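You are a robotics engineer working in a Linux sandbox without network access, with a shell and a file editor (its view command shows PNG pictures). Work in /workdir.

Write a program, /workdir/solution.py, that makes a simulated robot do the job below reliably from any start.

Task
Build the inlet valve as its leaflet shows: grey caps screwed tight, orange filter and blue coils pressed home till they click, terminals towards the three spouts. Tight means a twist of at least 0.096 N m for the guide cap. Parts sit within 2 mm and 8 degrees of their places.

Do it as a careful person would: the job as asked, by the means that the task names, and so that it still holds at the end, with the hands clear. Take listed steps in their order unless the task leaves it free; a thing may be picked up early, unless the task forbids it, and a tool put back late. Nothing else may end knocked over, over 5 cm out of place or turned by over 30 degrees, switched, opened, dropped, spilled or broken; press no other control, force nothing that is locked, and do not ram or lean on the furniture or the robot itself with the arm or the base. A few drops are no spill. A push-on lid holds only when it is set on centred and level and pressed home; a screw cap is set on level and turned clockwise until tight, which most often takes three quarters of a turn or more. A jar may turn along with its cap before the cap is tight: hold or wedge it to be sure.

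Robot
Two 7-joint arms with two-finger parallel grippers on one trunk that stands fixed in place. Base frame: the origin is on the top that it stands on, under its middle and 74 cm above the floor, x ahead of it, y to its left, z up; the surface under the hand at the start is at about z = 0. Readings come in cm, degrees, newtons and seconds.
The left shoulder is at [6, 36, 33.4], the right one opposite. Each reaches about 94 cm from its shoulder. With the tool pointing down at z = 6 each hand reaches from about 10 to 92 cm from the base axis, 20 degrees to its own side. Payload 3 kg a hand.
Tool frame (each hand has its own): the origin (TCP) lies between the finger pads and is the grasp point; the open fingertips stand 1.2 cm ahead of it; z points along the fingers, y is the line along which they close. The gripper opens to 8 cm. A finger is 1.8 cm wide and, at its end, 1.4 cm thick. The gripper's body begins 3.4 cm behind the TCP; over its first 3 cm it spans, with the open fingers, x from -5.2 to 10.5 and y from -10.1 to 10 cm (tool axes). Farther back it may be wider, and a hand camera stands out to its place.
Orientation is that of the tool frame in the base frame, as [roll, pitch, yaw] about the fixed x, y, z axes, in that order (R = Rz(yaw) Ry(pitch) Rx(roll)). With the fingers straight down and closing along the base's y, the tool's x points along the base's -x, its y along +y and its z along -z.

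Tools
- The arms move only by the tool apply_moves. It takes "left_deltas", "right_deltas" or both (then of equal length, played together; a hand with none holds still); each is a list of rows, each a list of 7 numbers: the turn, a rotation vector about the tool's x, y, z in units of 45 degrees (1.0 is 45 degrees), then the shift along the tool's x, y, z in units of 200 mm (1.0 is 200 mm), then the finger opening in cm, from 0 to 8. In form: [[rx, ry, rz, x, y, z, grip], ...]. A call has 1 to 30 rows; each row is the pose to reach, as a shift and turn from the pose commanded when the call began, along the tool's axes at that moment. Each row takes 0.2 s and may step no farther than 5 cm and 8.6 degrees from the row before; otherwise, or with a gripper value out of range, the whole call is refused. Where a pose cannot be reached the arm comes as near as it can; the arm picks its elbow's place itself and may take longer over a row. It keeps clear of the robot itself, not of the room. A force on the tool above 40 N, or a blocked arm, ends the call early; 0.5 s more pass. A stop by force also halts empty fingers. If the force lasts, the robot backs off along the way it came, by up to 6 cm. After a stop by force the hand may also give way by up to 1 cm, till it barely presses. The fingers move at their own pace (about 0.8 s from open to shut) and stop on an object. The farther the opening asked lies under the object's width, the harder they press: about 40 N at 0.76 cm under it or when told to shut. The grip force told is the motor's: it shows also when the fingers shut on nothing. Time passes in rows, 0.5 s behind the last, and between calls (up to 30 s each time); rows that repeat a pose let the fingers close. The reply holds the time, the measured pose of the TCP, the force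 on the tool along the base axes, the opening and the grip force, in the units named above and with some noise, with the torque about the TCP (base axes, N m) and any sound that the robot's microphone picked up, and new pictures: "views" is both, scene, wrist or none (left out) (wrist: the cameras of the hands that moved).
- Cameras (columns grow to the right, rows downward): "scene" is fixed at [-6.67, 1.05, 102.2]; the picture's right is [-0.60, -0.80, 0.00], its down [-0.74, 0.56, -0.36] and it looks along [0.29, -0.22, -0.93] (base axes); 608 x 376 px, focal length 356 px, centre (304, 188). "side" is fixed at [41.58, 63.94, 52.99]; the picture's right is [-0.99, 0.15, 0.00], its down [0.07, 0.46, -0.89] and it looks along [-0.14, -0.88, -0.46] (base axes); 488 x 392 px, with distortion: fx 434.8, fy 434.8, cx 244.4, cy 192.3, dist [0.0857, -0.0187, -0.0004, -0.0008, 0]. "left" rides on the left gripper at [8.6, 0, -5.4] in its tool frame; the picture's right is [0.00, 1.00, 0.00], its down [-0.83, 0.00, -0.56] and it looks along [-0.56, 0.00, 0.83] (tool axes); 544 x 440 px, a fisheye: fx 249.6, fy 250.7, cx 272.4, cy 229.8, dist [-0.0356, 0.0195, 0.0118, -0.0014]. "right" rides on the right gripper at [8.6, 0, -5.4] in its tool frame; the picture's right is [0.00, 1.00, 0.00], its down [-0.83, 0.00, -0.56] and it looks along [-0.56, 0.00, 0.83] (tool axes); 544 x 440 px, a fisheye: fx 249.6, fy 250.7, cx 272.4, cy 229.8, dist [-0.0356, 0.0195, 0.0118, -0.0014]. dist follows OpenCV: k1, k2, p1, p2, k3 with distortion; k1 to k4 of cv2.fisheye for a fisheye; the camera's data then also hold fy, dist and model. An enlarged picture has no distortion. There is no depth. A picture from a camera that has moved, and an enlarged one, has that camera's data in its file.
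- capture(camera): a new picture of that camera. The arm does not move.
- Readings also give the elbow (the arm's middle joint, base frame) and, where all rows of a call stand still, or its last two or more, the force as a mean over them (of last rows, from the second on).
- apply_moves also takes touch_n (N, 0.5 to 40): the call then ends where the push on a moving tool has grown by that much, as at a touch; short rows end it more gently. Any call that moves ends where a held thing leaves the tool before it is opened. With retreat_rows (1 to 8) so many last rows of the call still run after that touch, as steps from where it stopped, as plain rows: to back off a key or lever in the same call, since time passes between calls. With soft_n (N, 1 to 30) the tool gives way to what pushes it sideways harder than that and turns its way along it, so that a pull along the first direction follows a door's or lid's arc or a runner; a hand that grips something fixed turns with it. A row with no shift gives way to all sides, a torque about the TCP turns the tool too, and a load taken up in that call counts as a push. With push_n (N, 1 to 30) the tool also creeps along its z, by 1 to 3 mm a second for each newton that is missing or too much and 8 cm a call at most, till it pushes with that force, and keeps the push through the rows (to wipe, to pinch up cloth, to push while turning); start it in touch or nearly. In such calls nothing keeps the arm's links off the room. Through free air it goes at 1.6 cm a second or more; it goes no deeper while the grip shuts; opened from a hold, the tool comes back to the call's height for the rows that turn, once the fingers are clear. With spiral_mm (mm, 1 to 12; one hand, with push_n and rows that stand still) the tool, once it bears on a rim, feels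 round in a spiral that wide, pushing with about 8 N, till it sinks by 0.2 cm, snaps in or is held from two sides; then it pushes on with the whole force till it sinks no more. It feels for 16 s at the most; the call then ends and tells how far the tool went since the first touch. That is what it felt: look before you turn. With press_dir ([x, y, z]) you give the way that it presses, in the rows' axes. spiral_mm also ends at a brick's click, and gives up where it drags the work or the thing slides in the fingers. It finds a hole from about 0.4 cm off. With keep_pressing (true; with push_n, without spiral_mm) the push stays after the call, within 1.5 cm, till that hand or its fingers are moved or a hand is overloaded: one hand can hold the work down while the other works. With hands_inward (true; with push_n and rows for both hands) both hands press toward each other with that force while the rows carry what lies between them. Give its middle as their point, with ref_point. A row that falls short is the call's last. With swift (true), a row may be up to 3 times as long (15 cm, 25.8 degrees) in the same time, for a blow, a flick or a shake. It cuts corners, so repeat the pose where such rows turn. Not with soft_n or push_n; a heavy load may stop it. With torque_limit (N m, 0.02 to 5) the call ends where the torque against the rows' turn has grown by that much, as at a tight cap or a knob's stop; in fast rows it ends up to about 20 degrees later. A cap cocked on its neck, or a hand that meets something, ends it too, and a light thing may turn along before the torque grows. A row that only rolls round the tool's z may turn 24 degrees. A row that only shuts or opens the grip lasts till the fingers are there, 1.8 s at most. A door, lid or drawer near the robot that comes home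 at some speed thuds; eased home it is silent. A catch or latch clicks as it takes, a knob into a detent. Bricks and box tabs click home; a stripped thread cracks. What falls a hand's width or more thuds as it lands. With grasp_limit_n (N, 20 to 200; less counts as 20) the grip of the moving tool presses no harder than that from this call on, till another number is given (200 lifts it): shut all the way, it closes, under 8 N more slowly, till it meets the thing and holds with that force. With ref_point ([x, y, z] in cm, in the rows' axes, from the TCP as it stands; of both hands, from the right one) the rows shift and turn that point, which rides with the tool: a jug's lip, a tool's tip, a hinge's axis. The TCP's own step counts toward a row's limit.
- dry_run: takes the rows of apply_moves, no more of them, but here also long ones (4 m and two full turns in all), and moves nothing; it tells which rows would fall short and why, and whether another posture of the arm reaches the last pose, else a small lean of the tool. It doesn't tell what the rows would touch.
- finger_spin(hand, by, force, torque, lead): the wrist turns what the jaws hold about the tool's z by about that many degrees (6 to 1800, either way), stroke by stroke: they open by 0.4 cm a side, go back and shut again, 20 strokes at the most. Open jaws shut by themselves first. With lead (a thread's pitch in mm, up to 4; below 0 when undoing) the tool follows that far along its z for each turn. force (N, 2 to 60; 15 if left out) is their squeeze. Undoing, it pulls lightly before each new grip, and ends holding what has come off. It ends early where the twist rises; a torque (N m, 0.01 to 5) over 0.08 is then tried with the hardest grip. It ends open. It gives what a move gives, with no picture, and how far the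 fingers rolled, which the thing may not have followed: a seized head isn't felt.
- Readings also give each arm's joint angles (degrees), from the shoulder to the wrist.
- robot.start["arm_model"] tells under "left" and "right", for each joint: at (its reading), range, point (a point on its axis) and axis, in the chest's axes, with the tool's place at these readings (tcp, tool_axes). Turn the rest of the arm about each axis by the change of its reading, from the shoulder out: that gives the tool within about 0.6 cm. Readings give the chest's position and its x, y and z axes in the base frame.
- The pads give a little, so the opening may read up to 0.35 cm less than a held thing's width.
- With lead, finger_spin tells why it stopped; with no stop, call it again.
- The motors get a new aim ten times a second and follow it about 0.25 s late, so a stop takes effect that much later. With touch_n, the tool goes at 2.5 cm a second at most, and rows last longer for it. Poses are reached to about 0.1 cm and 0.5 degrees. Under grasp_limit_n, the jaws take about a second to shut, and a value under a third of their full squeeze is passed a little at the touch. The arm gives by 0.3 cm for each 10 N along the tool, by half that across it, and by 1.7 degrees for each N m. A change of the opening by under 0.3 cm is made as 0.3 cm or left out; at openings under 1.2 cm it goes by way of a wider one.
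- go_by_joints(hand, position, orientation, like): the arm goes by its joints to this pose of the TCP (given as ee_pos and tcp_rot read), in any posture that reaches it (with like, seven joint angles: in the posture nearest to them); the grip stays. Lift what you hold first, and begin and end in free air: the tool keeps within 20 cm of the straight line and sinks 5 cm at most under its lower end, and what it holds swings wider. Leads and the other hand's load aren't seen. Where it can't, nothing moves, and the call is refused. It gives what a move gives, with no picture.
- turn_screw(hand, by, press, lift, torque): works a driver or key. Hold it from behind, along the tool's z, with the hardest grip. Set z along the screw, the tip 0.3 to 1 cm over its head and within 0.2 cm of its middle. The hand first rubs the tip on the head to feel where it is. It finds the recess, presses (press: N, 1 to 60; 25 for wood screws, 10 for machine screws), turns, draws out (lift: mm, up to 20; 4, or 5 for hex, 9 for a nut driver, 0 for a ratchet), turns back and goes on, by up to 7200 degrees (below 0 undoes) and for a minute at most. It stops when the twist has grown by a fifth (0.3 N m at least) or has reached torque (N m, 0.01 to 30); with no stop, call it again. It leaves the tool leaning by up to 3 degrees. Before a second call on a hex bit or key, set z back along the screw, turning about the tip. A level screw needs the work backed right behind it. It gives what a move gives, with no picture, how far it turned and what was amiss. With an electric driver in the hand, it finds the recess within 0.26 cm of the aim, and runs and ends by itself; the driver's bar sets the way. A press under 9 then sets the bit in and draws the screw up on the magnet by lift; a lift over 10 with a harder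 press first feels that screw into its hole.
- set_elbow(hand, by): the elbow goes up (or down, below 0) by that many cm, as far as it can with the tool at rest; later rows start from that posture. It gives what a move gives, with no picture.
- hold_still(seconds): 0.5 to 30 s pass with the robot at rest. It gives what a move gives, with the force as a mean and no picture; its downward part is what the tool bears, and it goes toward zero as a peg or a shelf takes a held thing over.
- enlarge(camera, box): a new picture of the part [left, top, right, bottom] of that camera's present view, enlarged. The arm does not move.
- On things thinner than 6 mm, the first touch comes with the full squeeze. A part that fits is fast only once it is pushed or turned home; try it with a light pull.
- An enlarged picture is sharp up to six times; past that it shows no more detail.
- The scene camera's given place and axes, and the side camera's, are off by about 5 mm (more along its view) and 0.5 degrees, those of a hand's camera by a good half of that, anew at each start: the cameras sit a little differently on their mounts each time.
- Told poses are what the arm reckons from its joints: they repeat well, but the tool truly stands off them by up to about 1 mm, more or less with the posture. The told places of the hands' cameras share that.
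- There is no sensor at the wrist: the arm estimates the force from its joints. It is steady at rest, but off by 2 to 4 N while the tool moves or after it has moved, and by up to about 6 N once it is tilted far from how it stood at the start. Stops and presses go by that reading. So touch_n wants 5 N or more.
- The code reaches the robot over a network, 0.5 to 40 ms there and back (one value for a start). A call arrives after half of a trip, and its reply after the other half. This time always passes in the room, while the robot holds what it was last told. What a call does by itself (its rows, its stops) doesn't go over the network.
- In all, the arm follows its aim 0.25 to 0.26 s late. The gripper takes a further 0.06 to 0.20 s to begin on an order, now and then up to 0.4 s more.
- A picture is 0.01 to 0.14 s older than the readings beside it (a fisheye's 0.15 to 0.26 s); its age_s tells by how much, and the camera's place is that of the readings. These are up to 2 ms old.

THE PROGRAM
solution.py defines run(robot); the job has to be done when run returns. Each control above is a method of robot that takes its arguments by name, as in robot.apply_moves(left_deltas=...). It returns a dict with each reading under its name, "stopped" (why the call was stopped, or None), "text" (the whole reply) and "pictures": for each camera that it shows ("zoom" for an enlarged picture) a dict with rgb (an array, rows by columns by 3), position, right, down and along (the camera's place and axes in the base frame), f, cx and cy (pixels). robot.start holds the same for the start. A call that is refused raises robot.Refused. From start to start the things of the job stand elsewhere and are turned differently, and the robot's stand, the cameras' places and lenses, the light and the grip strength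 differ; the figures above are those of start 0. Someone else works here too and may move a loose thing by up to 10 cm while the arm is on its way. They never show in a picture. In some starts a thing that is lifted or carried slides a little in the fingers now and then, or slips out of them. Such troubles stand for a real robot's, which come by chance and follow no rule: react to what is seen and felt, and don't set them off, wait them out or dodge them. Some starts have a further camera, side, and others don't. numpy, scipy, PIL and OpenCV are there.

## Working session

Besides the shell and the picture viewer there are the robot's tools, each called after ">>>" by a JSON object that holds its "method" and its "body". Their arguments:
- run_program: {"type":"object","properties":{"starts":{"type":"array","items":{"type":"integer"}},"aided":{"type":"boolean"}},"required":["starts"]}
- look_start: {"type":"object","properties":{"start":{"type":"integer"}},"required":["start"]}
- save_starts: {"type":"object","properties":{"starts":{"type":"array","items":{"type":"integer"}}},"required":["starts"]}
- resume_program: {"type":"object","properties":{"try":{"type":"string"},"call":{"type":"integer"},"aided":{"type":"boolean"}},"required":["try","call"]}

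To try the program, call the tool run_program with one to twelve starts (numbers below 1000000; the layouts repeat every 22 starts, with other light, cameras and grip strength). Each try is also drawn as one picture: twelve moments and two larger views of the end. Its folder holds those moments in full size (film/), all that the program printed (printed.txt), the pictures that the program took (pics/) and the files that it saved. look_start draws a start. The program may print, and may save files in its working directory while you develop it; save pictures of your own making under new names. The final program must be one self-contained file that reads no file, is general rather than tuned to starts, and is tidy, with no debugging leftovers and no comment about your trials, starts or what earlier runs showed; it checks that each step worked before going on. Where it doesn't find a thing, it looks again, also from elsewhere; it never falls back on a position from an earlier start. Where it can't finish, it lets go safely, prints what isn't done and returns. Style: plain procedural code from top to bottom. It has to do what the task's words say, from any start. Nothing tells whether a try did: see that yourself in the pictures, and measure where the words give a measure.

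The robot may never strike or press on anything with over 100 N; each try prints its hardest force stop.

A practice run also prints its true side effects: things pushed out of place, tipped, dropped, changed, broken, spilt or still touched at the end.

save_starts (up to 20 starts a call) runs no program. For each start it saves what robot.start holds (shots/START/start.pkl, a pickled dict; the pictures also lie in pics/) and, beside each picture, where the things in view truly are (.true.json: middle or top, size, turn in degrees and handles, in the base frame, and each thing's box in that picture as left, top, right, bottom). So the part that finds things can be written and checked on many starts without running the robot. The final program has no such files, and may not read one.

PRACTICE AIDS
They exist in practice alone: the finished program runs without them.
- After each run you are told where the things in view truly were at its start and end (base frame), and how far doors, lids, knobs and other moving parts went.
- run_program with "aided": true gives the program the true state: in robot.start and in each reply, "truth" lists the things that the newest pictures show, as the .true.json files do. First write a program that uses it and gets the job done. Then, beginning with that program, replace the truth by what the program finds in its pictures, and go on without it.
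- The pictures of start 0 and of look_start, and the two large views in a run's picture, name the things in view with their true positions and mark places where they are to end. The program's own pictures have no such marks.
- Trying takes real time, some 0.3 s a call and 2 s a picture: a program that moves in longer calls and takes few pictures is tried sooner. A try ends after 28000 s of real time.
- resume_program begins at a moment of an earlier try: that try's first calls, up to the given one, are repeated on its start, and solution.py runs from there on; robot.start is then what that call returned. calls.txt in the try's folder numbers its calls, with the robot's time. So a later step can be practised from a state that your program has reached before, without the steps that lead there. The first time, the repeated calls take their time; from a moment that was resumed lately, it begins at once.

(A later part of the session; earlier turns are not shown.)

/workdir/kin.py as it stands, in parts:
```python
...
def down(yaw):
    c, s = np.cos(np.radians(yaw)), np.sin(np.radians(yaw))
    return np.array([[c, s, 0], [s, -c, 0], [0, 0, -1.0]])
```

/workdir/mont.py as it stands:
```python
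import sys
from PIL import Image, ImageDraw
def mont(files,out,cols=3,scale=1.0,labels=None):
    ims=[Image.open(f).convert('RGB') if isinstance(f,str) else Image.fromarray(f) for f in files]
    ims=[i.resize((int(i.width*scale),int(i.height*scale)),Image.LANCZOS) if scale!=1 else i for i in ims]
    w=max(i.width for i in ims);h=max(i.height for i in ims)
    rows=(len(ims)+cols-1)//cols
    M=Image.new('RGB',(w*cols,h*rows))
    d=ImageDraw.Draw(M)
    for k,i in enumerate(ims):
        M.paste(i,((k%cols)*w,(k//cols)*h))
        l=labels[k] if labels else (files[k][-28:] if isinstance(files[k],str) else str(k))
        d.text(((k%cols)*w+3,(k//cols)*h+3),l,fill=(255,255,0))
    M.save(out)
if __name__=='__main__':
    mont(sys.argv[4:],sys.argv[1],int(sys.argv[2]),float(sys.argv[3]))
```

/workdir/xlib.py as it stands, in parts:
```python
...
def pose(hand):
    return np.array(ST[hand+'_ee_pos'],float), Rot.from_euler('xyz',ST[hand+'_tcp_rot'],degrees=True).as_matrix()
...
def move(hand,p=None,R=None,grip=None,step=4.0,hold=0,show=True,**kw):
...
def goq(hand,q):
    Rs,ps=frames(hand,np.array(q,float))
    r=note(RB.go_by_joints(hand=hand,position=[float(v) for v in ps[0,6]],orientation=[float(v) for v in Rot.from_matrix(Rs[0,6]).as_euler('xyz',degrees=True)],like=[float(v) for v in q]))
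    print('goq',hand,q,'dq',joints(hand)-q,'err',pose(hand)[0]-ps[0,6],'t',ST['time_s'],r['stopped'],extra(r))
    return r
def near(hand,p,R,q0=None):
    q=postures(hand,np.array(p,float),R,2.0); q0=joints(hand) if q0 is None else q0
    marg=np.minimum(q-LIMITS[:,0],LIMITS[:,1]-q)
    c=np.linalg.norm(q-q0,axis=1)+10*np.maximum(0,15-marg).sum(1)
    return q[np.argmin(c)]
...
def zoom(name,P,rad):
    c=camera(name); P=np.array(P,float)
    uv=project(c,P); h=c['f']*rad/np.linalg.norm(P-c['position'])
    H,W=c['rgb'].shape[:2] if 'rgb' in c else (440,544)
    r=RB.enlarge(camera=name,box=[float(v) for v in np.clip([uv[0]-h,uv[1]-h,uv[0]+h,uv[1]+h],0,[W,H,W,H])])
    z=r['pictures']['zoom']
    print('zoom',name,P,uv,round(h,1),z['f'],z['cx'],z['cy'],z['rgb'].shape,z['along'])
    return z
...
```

View /workdir/v/a.png

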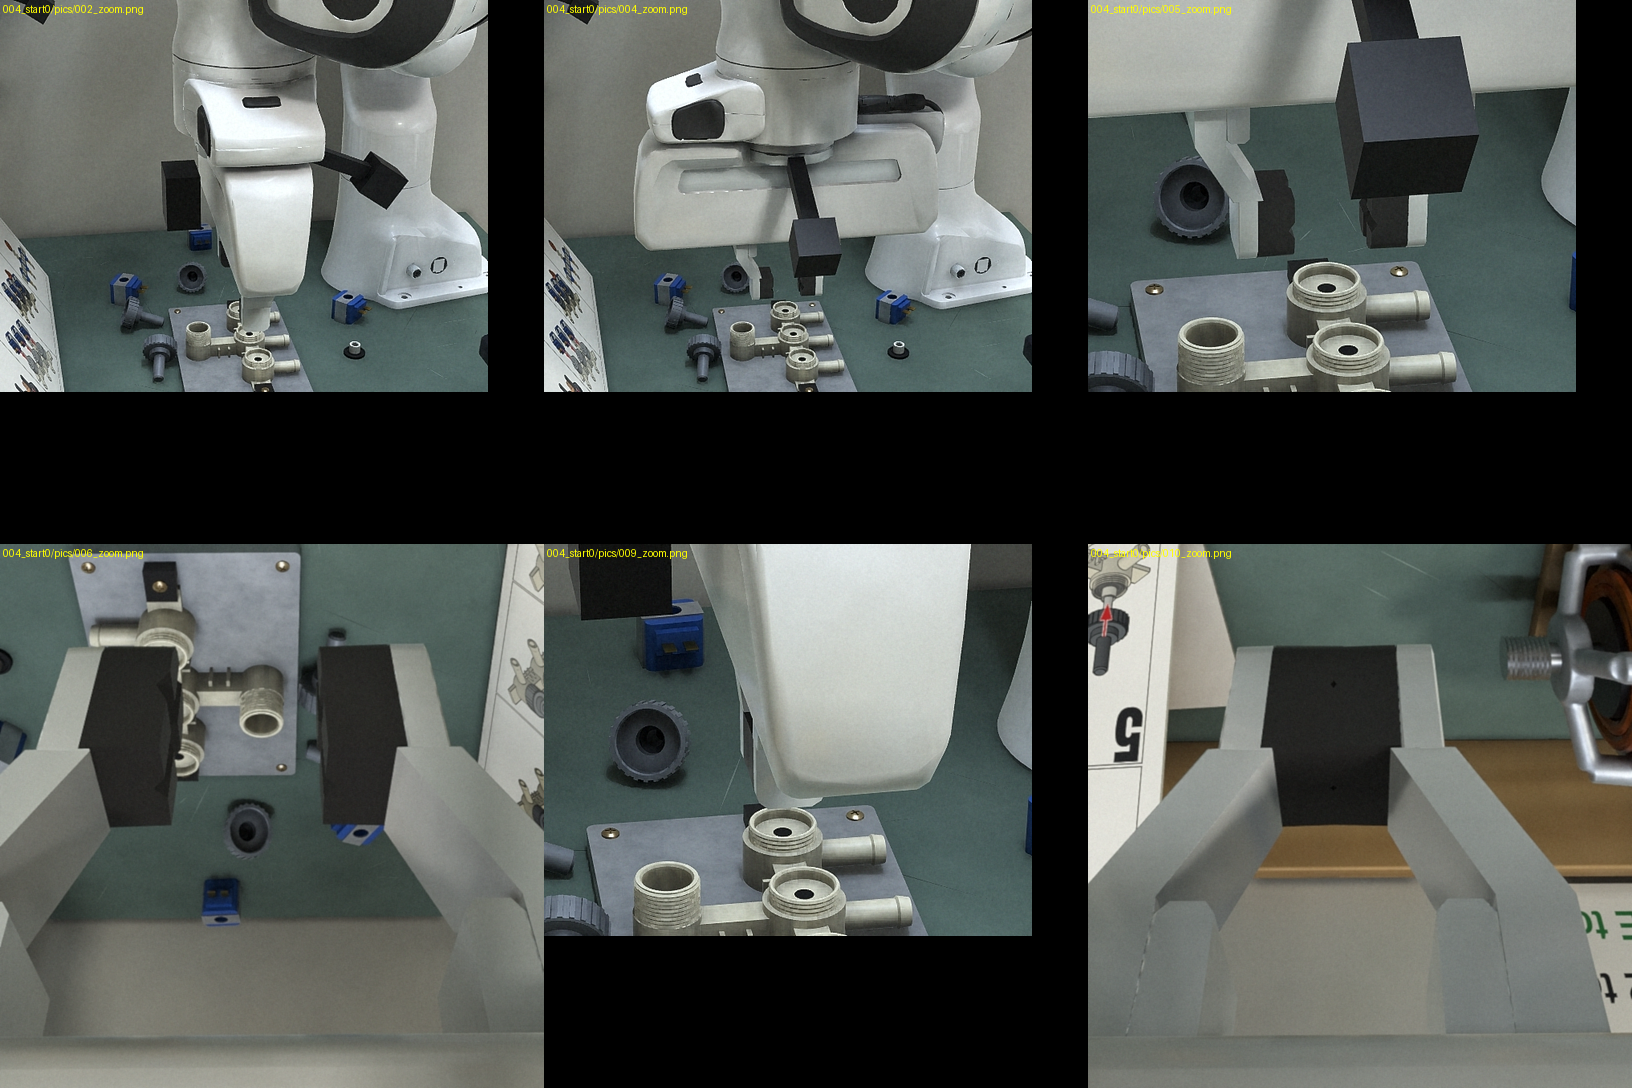

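View /workdir/v/b.png

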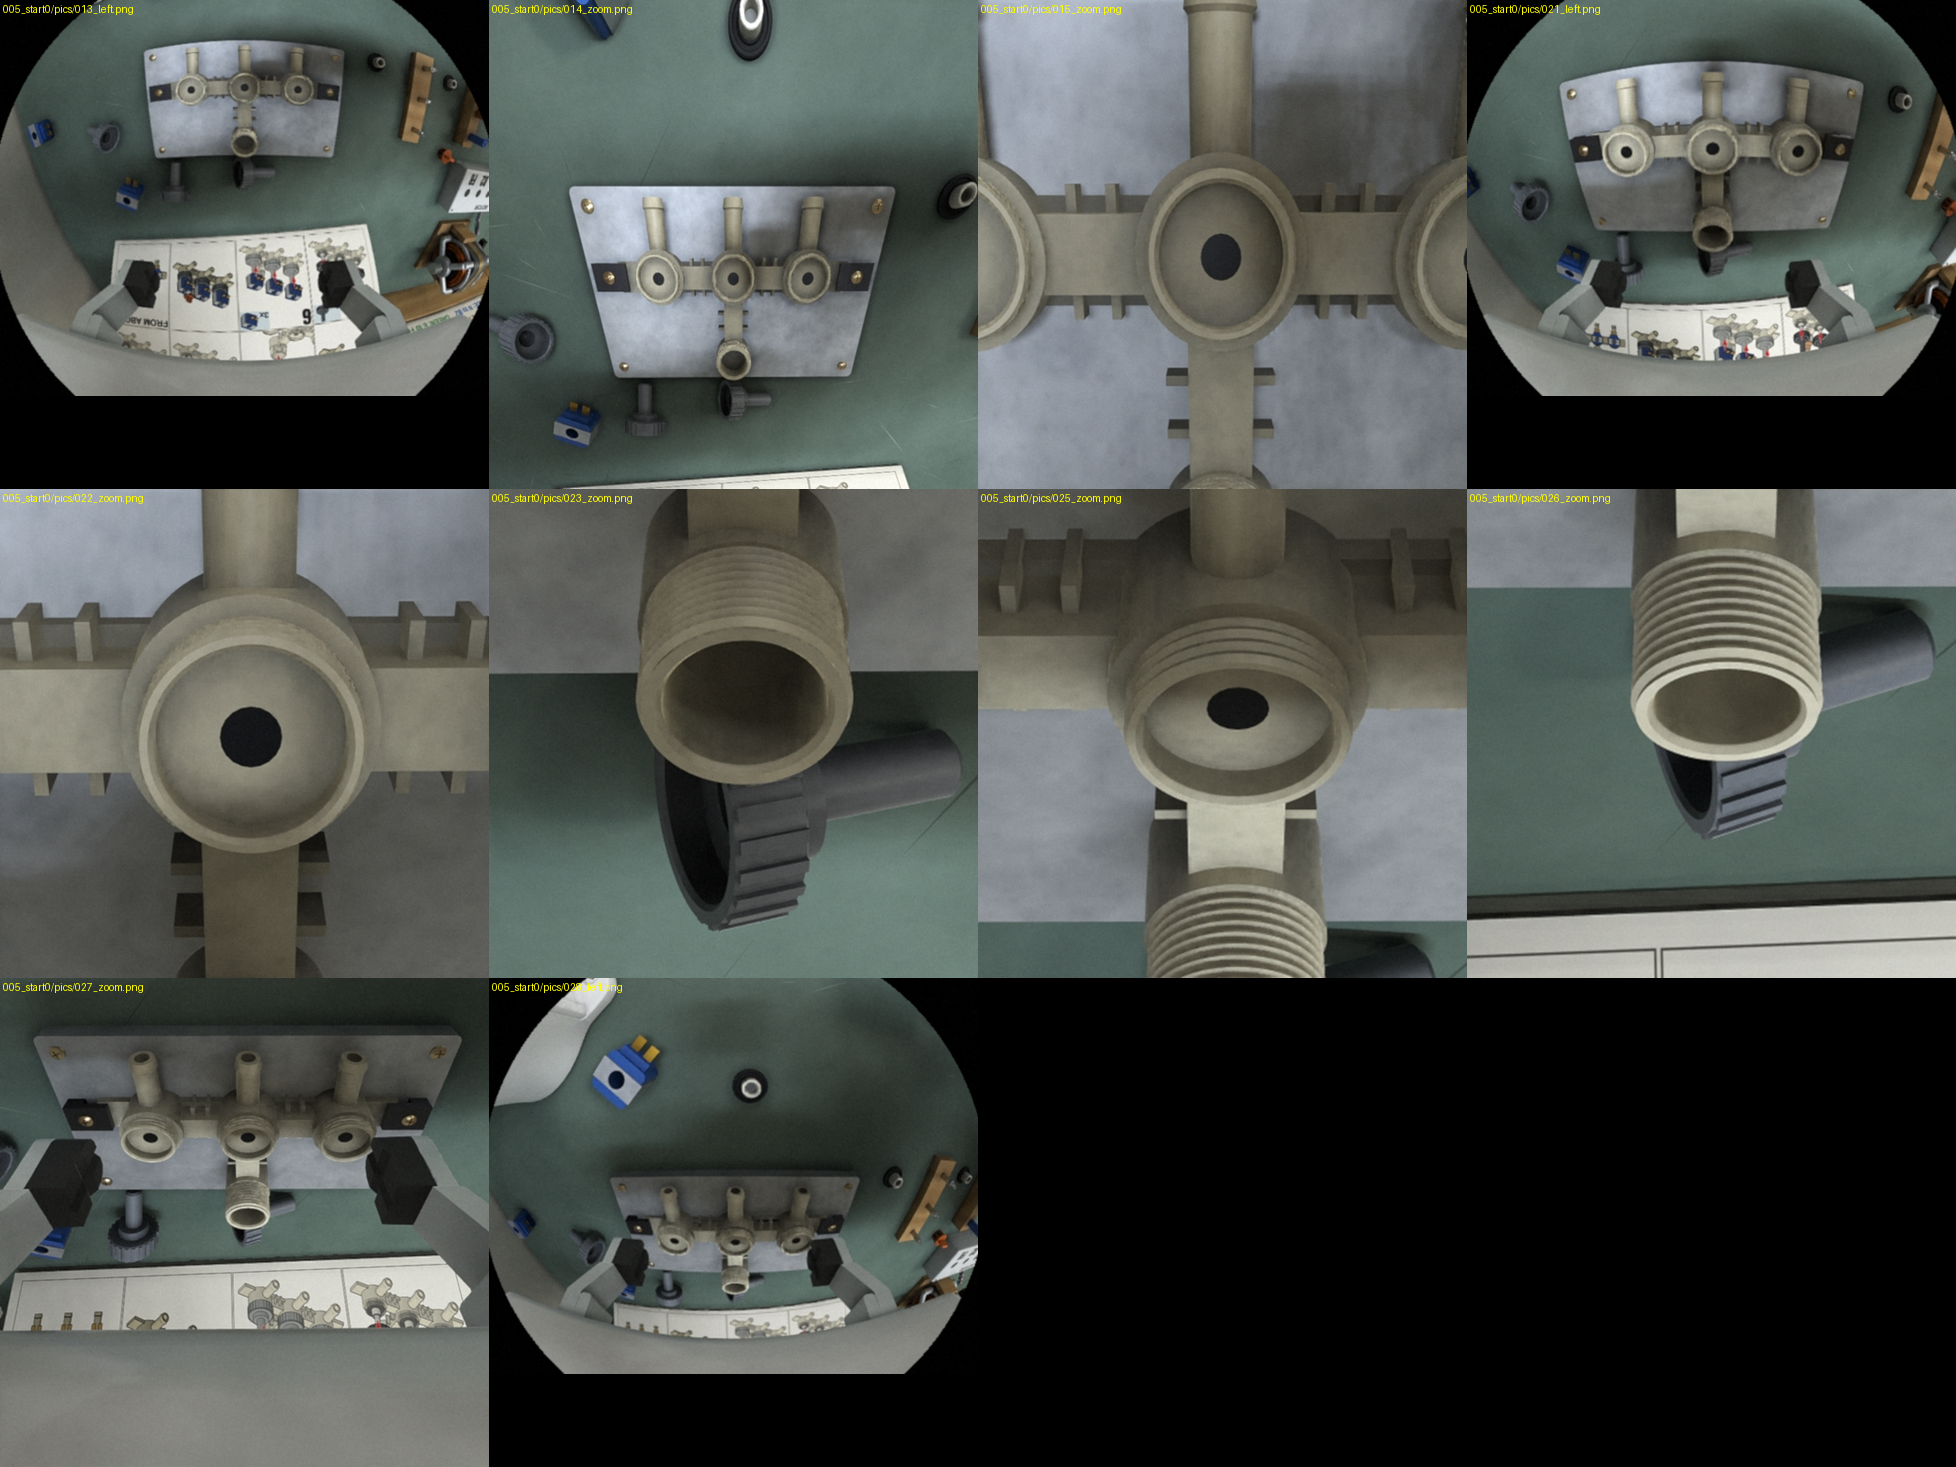

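```bash
cd /workdir; cat >> xlib.py <<'E'
def view(h,P,yaw,off,height,rad,tilt=0):
    R=down(yaw)
    P=np.array(P,float)
    p=P+off*R[:,0]; p[2]=height
    go(h,p,R)
    return zoom(h,P,rad)
def go(h,p,R,safe=13):
    p0,R0=pose(h)
    if np.linalg.norm(Rot.from_matrix(R0.T@R).as_rotvec(degrees=True))>5 or np.hypot(*(p-p0)[:2])>8:
        if p0[2]<safe-0.5: move(h,[p0[0],p0[1],safe],R0,show=False)
        goq(h,near(h,[p[0],p[1],max(safe,p[2])],R))
    move(h,p,R)
E
cat > e.py <<'E'
def main(robot):
    h='left'
    goq(h,near(h,[32,10,25],down(180)))
    for P,rad,yaws in (([31.6,13,1.4],2.2,(180,263)),([24.5,4,2.3],2.0,(180,270)),([21.3,-3,.7],1.8,(180,270)),([38.2,-33.8,1.4],3.2,(156,246)),([36,-17.1,1.5],3.3,(167,257,77))):
        for yaw in yaws:
            view(h,P,yaw,-8.6,8,rad)
            view(h,P,yaw,3,6.5,rad)
    for yaw in (180,90,270):
        view(h,[26,-19,3],yaw,-6,10,8)
        view(h,[26,-19,3],yaw,0,8,2.4)
        zoom(h,[26,-13.5,3],2.4)
        zoom(h,[26,-24.5,3],2.4)
        zoom(h,[31.5,-19,4.5],2.4)
E
cat kin.py xlib.py e.py > solution.py
```

```text
(no output)
```

>>> {"method": "run_program", "body": {"starts": [0], "aided": true}}

```text
start 0: the program crashed; ended at 46 s after 46 calls; force stops 0; side effects: none; picture: runs/006_start0/film.png
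truly, at the start (base frame, cm): valve diaphragm middle [20.8, 10.5, 0.7], turned 129.0 degrees; valve plunger middle [20.3, 4.0, 1.9], turned 90.0 degrees; valve diaphragm middle [14.2, -17.5, 0.7], turned -150.0 degrees; valve plunger middle [24.5, 4.0, 1.9], turned 90.0 degrees; valve diaphragm middle [21.3, -3.0, 0.7], turned -49.0 degrees; valve plunger middle [28.7, 4.0, 1.9], turned 90.0 degrees; guide cap middle [36.0, -17.1, 1.3], turned 77.0 degrees; valve coil middle [38.2, -33.8, 1.4], turned -114.0 degrees; guide cap middle [29.8, -36.8, 1.3], turned -108.0 degrees; valve coil middle [12.3, -25.2, 1.4], turned -136.0 degrees; guide cap middle [36.9, -27.1, 1.3], turned 175.0 degrees; valve coil middle [27.6, -47.3, 1.4], turned -175.0 degrees; inlet filter middle [31.6, 13.0, 1.4], turned -97.0 degrees; valve leaflet middle [56.2, -19.1, 13.3], turned -85.0 degrees; blue plug middle [27.4, 16.8, 3.1], turned 90.0 degrees; brown plug middle [23.6, 16.8, 3.1], turned 90.0 degrees
truly, at the end (base frame, cm): valve diaphragm middle [20.8, 10.5, 0.7], turned 129.0 degrees; valve plunger middle [20.3, 4.0, 1.9], turned 90.0 degrees; valve diaphragm middle [14.2, -17.5, 0.7], turned -150.0 degrees; valve plunger middle [24.5, 4.0, 1.9], turned 90.0 degrees; valve diaphragm middle [30.2, -0.5, 0.7], turned -54.0 degrees; valve plunger middle [28.7, 4.0, 1.9], turned 90.0 degrees; guide cap middle [36.0, -17.1, 1.3], turned 77.0 degrees; valve coil middle [38.2, -33.8, 1.4], turned -114.0 degrees; guide cap middle [29.8, -36.8, 1.3], turned -108.0 degrees; valve coil middle [12.3, -25.2, 1.4], turned -136.0 degrees; guide cap middle [36.9, -27.1, 1.3], turned 175.0 degrees; valve coil middle [27.6, -47.3, 1.4], turned -175.0 degrees; inlet filter middle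 [31.6, 13.0, 1.4], turned -97.0 degrees; green plug middle [19.8, 16.8, 3.1], turned 90.0 degrees; brown plug middle [23.6, 16.8, 3.1], turned 90.0 degrees; black plug middle [16.0, 16.8, 3.1], turned 90.0 degrees
 20.9] F [-1.2, -1.4, 0.7] T [0.1, -0.17, 0.26] op 7.99 0.0 t 37.4 None ["left joints allow a turn about the tool's z of: [260.0, -100.0]"]
zoom left [21.3 -3.   0.7] [270.62  82.01] 35.4 1245.7 283.2 1147.5 (544, 544, 3) [ 0.56  0.01 -0.83]
goq left [-15.03 -28.29  95.17 151.05  50.52  37.7   37.  ] dq [-0.17  1.19  0.03  0.25 -1.32 -0.9   1.1 ] err [ 0.01  0.05 -0.02] t 39.9 None []
move left [18.3 -3.   6.5] err [ 0.03 -0.05  0.01] [-0.1 -0.   0.2] q [-36.7 -30.4 120.1 148.3  61.2  29.9  29.3] F [1.0, -0.1, 0.0] T [0.07, -0.03, 0.2] op 7.99 0.1 t 40.8 None ["left joints allow a turn about the tool's z of: [270.0, -40.0]"]
zoom left [21.3 -3.   0.7] [273.18 280.6 ] 27.9 2029.4 265.0 -153.3 (544, 544, 3) [ 0.56  0.   -0.83]
goq left [ -9.32 -61.69  87.59 159.96  77.35  64.35 103.  ] dq [ 0.02  3.29 -0.39  0.14 -1.75 -2.75  0.7 ] err [ 0.01  0.04 -0.01] t 44.0 None []
move left [21.3  5.6  8. ] err [ 0.03 -0.06  0.  ] [0.1 0.1 0.1] q [-17.4 -51.7  99.8 158.6  82.6  51.1 100. ] F [0.6, 2.4, 0.8] T [-0.1, 0.03, 0.18] op 7.99 0.1 t 45.3 None ["left joints allow a turn about the tool's z of: [350.0, -10.0]"]
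zoom left [21.3 -3.   0.7] [272.97  82.68] 35.3 1253.2 268.3 1147.2 (544, 544, 3) [ 0.    0.56 -0.83]
Traceback (most recent call last):
  File "solution.py", line 143, in run
    main(robot)
    ~~~~^^^^^^^
  File "solution.py", line 162, in main
    view(h,P,yaw,3,6.5,rad)
    ~~~~^^^^^^^^^^^^^^^^^^^
  File "solution.py", line 148, in view
    go(h,p,R)
    ~~^^^^^^^
  File "solution.py", line 154, in go
    goq(h,near(h,[p[0],p[1],max(safe,p[2])],R))
    ~~~^^^^^^^^^^^^^^^^^^^^^^^^^^^^^^^^^^^^^^^^
  File "solution.py", line 102, in goq
    r=note(RB.go_by_joints(hand=hand,position=[float(v) for v in ps[0,6]],orientation=[float(v) for v in Rot.from_matrix(Rs[0,6]).as_euler('xyz',degrees=True)],like=[float(v) for v in q]))
           ~~~~~~~~~~~~~~~^^^^^^^^^^^^^^^^^^^^^^^^^^^^^^^^^^^^^^^^^^^^^^^^^^^^^^^^^^^^^^^^^^^^^^^^^^^^^^^^^^^^^^^^^^^^^^^^^^^^^^^^^^^^^^^^^^^^^^^^^^^^^^^^^^^^^^^^^^^^^^^^^^^^^^^^^^^^^^^^^
Refused: it found no way there; nothing moved
```

```bash
cd /workdir; R=$(ls -d runs/* | tail -1); grep -v zoom $R/printed.txt | cut -c1-170 | tail -12; python3 mont.py v/a.png 4 0.9 $(ls $R/pics/*zoom.png | head -12); python3 mont.py v/b.png 4 0.9 $(ls $R/pics/*zoom.png | tail -n +13 | head -12)
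```

```text
  File "solution.py", line 154, in go
    goq(h,near(h,[p[0],p[1],max(safe,p[2])],R))
    ~~~^^^^^^^^^^^^^^^^^^^^^^^^^^^^^^^^^^^^^^^^
  File "solution.py", line 102, in goq
    r=note(RB.go_by_joints(hand=hand,position=[float(v) for v in ps[0,6]],orientation=[float(v) for v in Rot.from_matrix(Rs[0,6]).as_euler('xyz',degrees=True)],like=[floa
           ~~~~~~~~~~~~~~~^^^^^^^^^^^^^^^^^^^^^^^^^^^^^^^^^^^^^^^^^^^^^^^^^^^^^^^^^^^^^^^^^^^^^^^^^^^^^^^^^^^^^^^^^^^^^^^^^^^^^^^^^^^^^^^^^^^^^^^^^^^^^^^^^^^^^^^^^^^^^^^^
           ~~~~~~~~~~~~^^
Refused: it found no way there; nothing movedTraceback (most recent call last):
  File "/workdir/mont.py", line 16, in <module>
    mont(sys.argv[4:],sys.argv[1],int(sys.argv[2]),float(sys.argv[3]))
    ~~~~^^^^^^^^^^^^^^^^^^^^^^^^^^^^^^^^^^^^^^^^^^^^^^^^^^^^^^^^^^^^^^
  File "/workdir/mont.py", line 6, in mont
    w=max(i.width for i in ims);h=max(i.height for i in ims)
ValueError: max() iterable argument is empty
```

View /workdir/v/a.png

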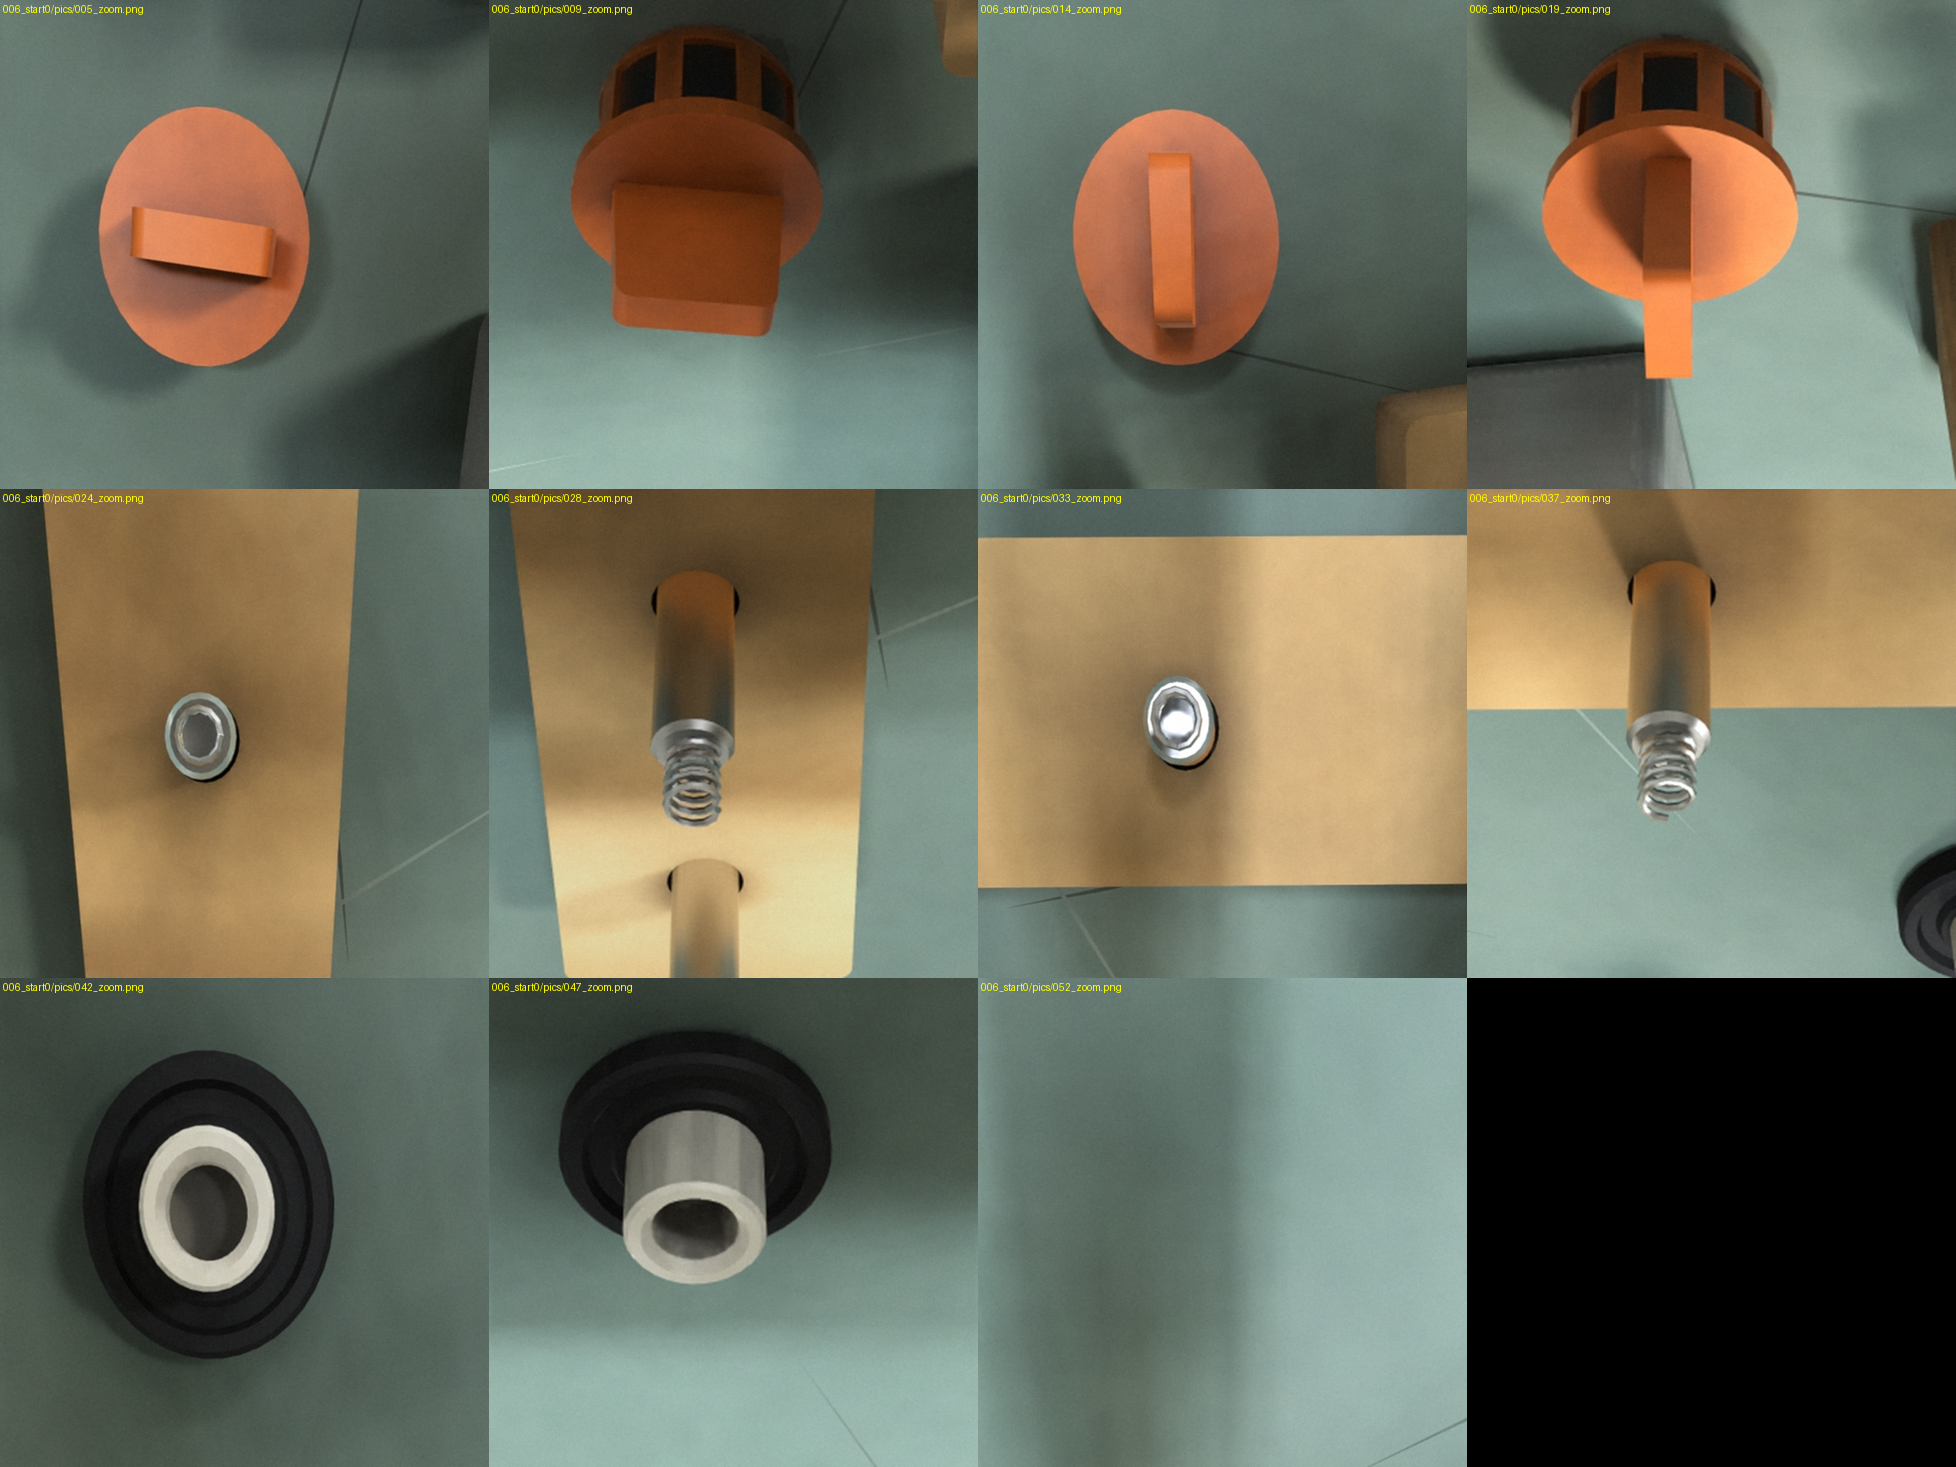

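View /workdir/v/b.png

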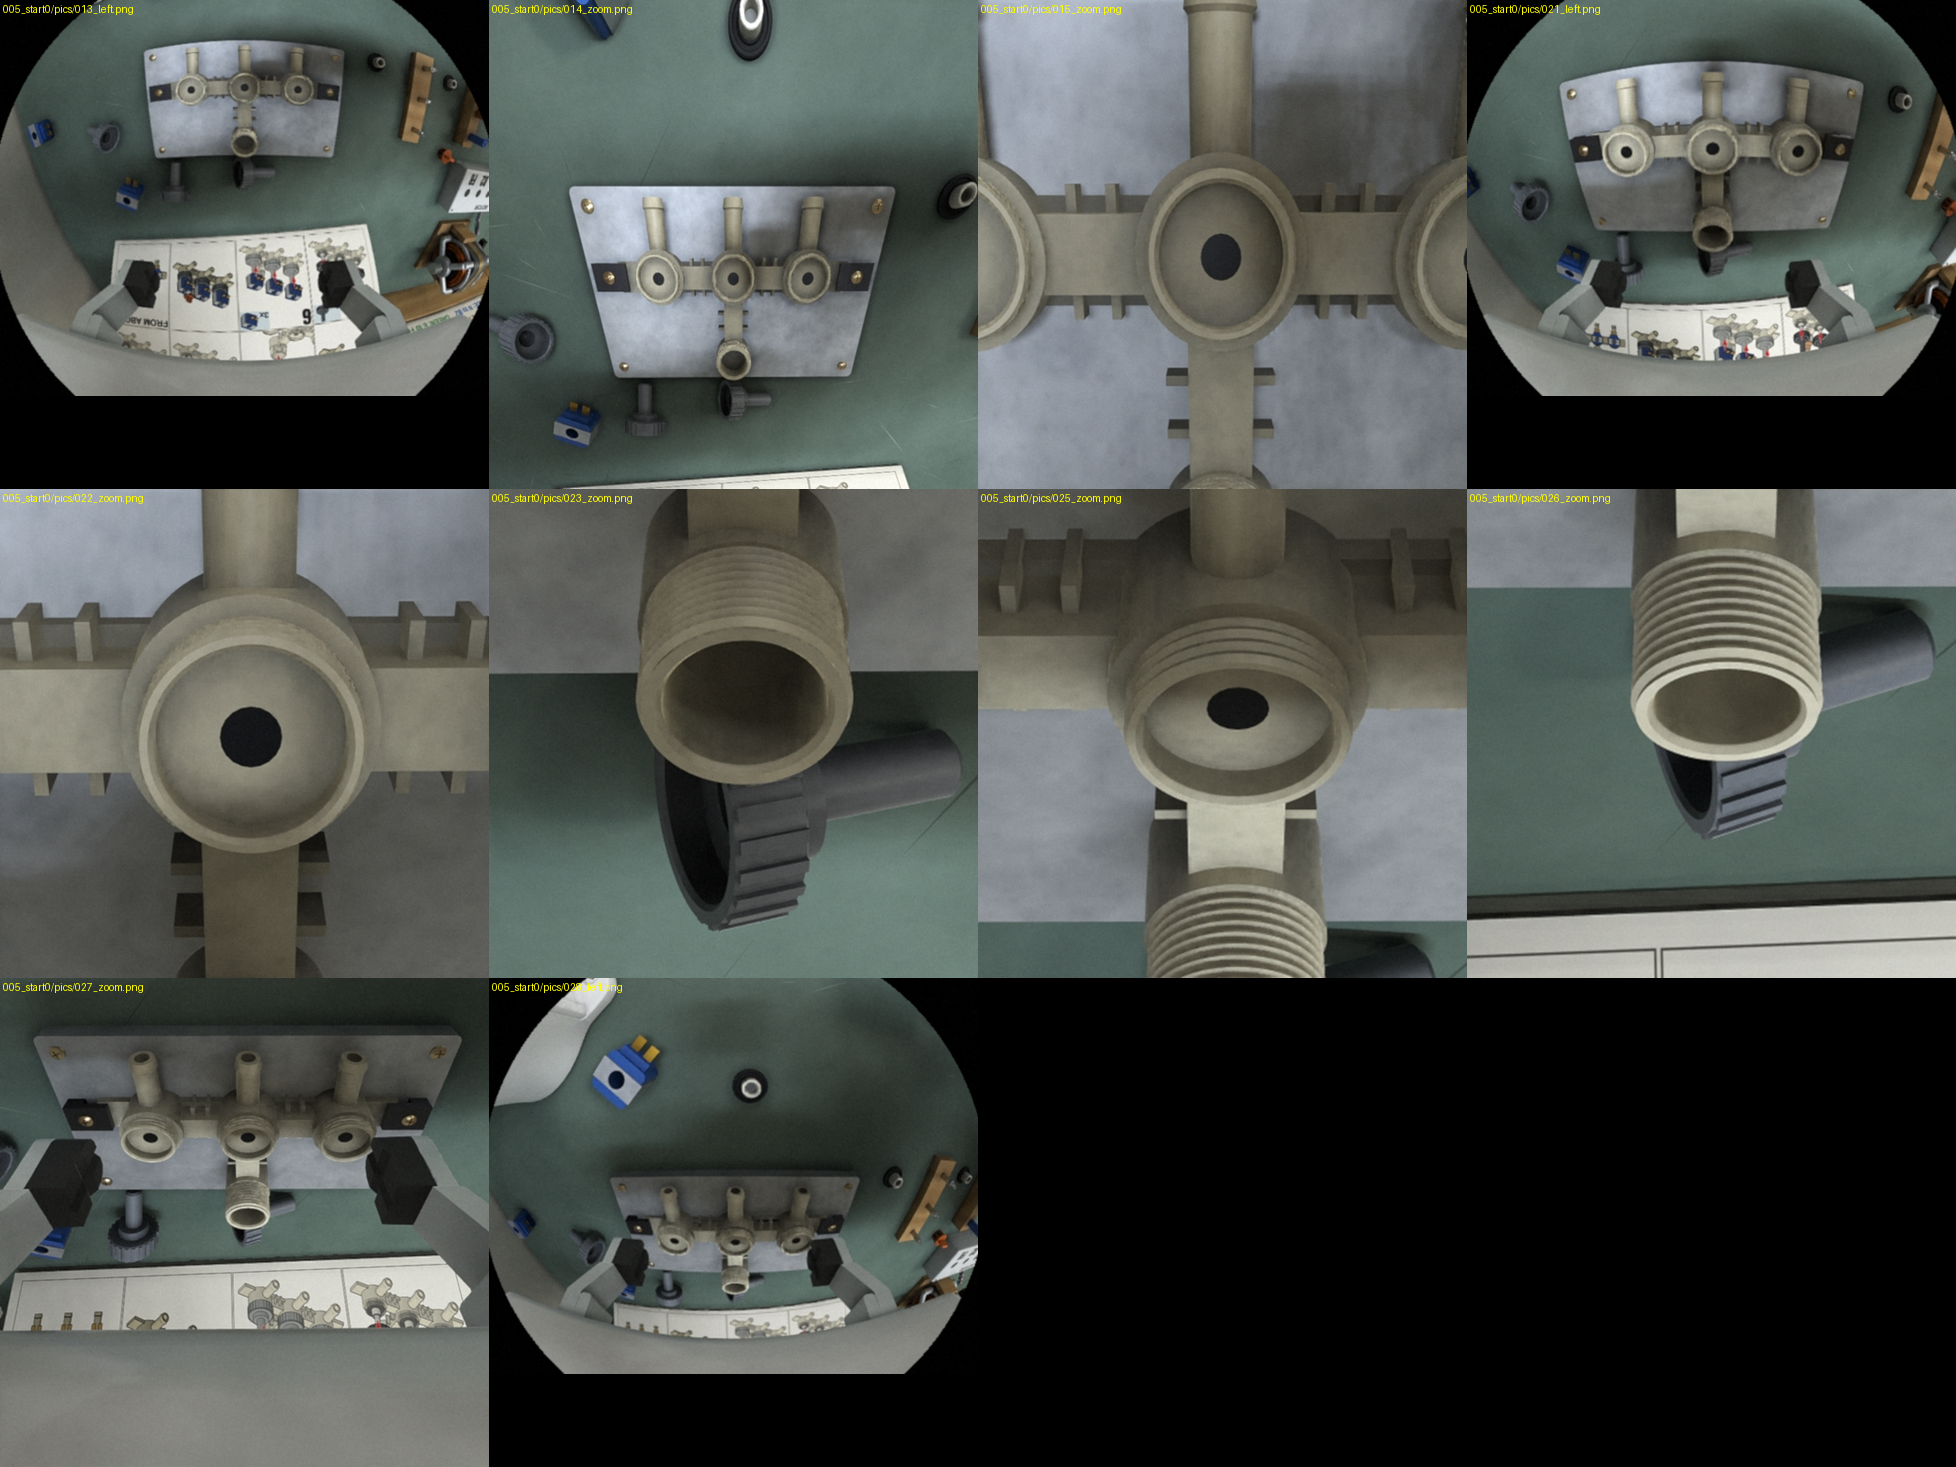

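```bash
cd /workdir; cat > e.py <<'E'
def tr(robot,name,P):
    T=robot.capture(camera='left')['truth']
    return min([t for t in T if name in t['name']],key=lambda t:np.linalg.norm(np.array(t['centre'])-P))
def main(robot):
    h='left'
    goq(h,near(h,[32,-10,20],down(180)))
    for yaw in (180,90,270):
        view(h,[26,-19,3],yaw,-7,12,8)
        view(h,[26,-19,3],yaw,0,9,2.4)
        zoom(h,[26,-13.5,3],2.4)
        zoom(h,[26,-24.5,3],2.4)
        zoom(h,[31.5,-19,4.5],2.4)
    for name,P,rad,yaws in (('coil',[38.2,-33.8,1.4],3.2,(156,66,110)),('cap',[29.8,-36.8,1.5],3.3,(162,72,110))):
        for yaw in yaws:
          try:
            view(h,P,yaw,-5,9,rad)
            t=tr(robot,name,P);print(t);P=t['centre']
            view(h,P,yaw,3,6.5,rad)
          except robot.Refused as e: print(e)
E
cat kin.py xlib.py e.py > solution.py
```

```text
(no output)
```

>>> {"method": "run_program", "body": {"starts": [0], "aided": true}}

```text
start 0: the program crashed; ended at 29 s after 38 calls; force stops 0; side effects: none; picture: runs/007_start0/film.png
truly, at the start (base frame, cm): valve diaphragm middle [20.8, 10.5, 0.7], turned 129.0 degrees; valve plunger middle [20.3, 4.0, 1.9], turned 90.0 degrees; valve diaphragm middle [14.2, -17.5, 0.7], turned -150.0 degrees; valve plunger middle [24.5, 4.0, 1.9], turned 90.0 degrees; valve diaphragm middle [21.3, -3.0, 0.7], turned -49.0 degrees; valve plunger middle [28.7, 4.0, 1.9], turned 90.0 degrees; guide cap middle [36.0, -17.1, 1.3], turned 77.0 degrees; valve coil middle [38.2, -33.8, 1.4], turned -114.0 degrees; guide cap middle [29.8, -36.8, 1.3], turned -108.0 degrees; valve coil middle [12.3, -25.2, 1.4], turned -136.0 degrees; guide cap middle [36.9, -27.1, 1.3], turned 175.0 degrees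; valve coil middle [27.6, -47.3, 1.4], turned -175.0 degrees; inlet filter middle [31.6, 13.0, 1.4], turned -97.0 degrees; valve leaflet middle [56.2, -19.1, 13.3], turned -85.0 degrees; blue plug middle [27.4, 16.8, 3.1], turned 90.0 degrees; brown plug middle [23.6, 16.8, 3.1], turned 90.0 degrees
truly, at the end (base frame, cm): valve diaphragm middle [20.8, 10.5, 0.7], turned 129.0 degrees; valve plunger middle [20.3, 4.0, 1.9], turned 90.0 degrees; valve diaphragm middle [14.2, -17.5, 0.7], turned -150.0 degrees; valve plunger middle [24.5, 4.0, 1.9], turned 90.0 degrees; valve diaphragm middle [21.3, -3.0, 0.7], turned -49.0 degrees; valve plunger middle [28.7, 4.0, 1.9], turned 90.0 degrees; guide cap middle [36.0, -17.1, 1.3], turned 77.0 degrees; valve coil middle [38.2, -33.8, 1.4], turned -114.0 degrees; guide cap middle [29.8, -36.8, 1.3], turned -108.0 degrees; valve coil middle [12.3, -25.2, 1.4], turned -136.0 degrees; guide cap middle [36.9, -27.1, 1.3], turned 175.0 degrees; valve coil middle [27.6, -47.3, 1.4], turned -175.0 degrees; inlet filter middle [31.6, 13.0, 1.4], turned -97.0 degrees; valve leaflet middle [56.2, -19.1, 13.3], turned -85.0 degrees
9] 51.0 1122.6 271.8 699.8 (544, 544, 3) [ 0.    0.57 -0.82]
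zoom left [ 31.5 -19.    4.5] [173.02 255.32] 42.3 1259.2 838.1 120.4 (544, 544, 3) [ 0.    0.57 -0.82]
it found no way there; nothing moved
goq left [ 51.46  75.96  48.55  37.23 -47.85  78.74 -35.  ] dq [ 1.44 -1.56 -5.65  0.27  5.65 -1.24 -1.  ] err [-0.05 -0.01  0.  ] t 22.9 None []
move left [ 36.17 -38.37   9.  ] err [ 0.02 -0.02  0.02] [-0.  -0.   0.1] q [ 54.1  78.3  41.5  35.3 -42.2  75.  -36.7] F [1.9, 0.6, 0.5] T [-0.02, 0.17, 0.11] op 7.99 0.2 t 23.9 None ["left joints allow a turn about the tool's z of: [170.0, -160.0]"]
zoom left [ 38.2 -33.8   1.4] [271.66 147.55] 59.1 965.9 275.3 633.4 (544, 544, 3) [-0.23 -0.51 -0.83]
{'name': 'valve coil', 'centre': [38.2, -33.8, 1.4], 'size': [3.2, 4.2, 2.8], 'yaw': -114.0, 'tilt': 0, 'foot_top_z': [0.0, 2.8]}
goq left [ 36.29  58.53  41.92  71.43 -39.27  64.2  -33.  ] dq [ 0.31 -0.33 -0.52  0.27  0.57 -0.2  -0.2 ] err [-0.06  0.05  0.03] t 26.4 None []
move left [ 39.42 -31.06   6.5 ] err [ 0.1  -0.07  0.01] [-0. -0.  0.] q [ 38.6  64.   38.2  69.7 -40.4  59.3 -32.9] F [1.8, -0.2, -0.8] T [0.13, 0.08, 0.18] op 7.99 0.1 t 27.5 None ["left joints allow a turn about the tool's z of: [180.0, -180.0]"]
zoom left [ 38.2 -33.8   1.4] [270.47 288.69] 51.1 1208.2 282.2 -37.9 (544, 544, 3) [-0.23 -0.51 -0.83]
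Traceback (most recent call last):
  File "solution.py", line 143, in run
    main(robot)
    ~~~~^^^^^^^
  File "solution.py", line 171, in main
    view(h,P,yaw,-5,9,rad)
    ~~~~^^^^^^^^^^^^^^^^^^
  File "solution.py", line 148, in view
    go(h,p,R)
    ~~^^^^^^^
  File "solution.py", line 154, in go
    goq(h,near(h,[p[0],p[1],max(safe,p[2])],R))
          ~~~~^^^^^^^^^^^^^^^^^^^^^^^^^^^^^^^^
  File "solution.py", line 109, in near
    return q[np.argmin(c)]
             ~~~~~~~~~^^^
ValueError: attempt to get argmin of an empty sequence
```

```bash
cd /workdir; R=$(ls -d runs/* | tail -1); grep name $R/printed.txt | cut -c1-170 | tail -12; ls $R/pics/*zoom.png | cut -d/ -f4 | xargs; python3 mont.py v/b.png 4 0.8 $(ls $R/pics/*zoom.png | tail -n +16 | head -12)
```

```text
{'name': 'valve coil', 'centre': [38.2, -33.8, 1.4], 'size': [3.2, 4.2, 2.8], 'yaw': -114.0, 'tilt': 0, 'foot_top_z': [0.0, 2.8]}
005_zoom.png 007_zoom.png 008_zoom.png 009_zoom.png 010_zoom.png 015_zoom.png 017_zoom.png 018_zoom.png 019_zoom.png 020_zoom.png 025_zoom.png 027_zoom.png 028_zoom.png 029_zoom.png 030_zoom.png 036_zoom.png 041_zoom.png
```

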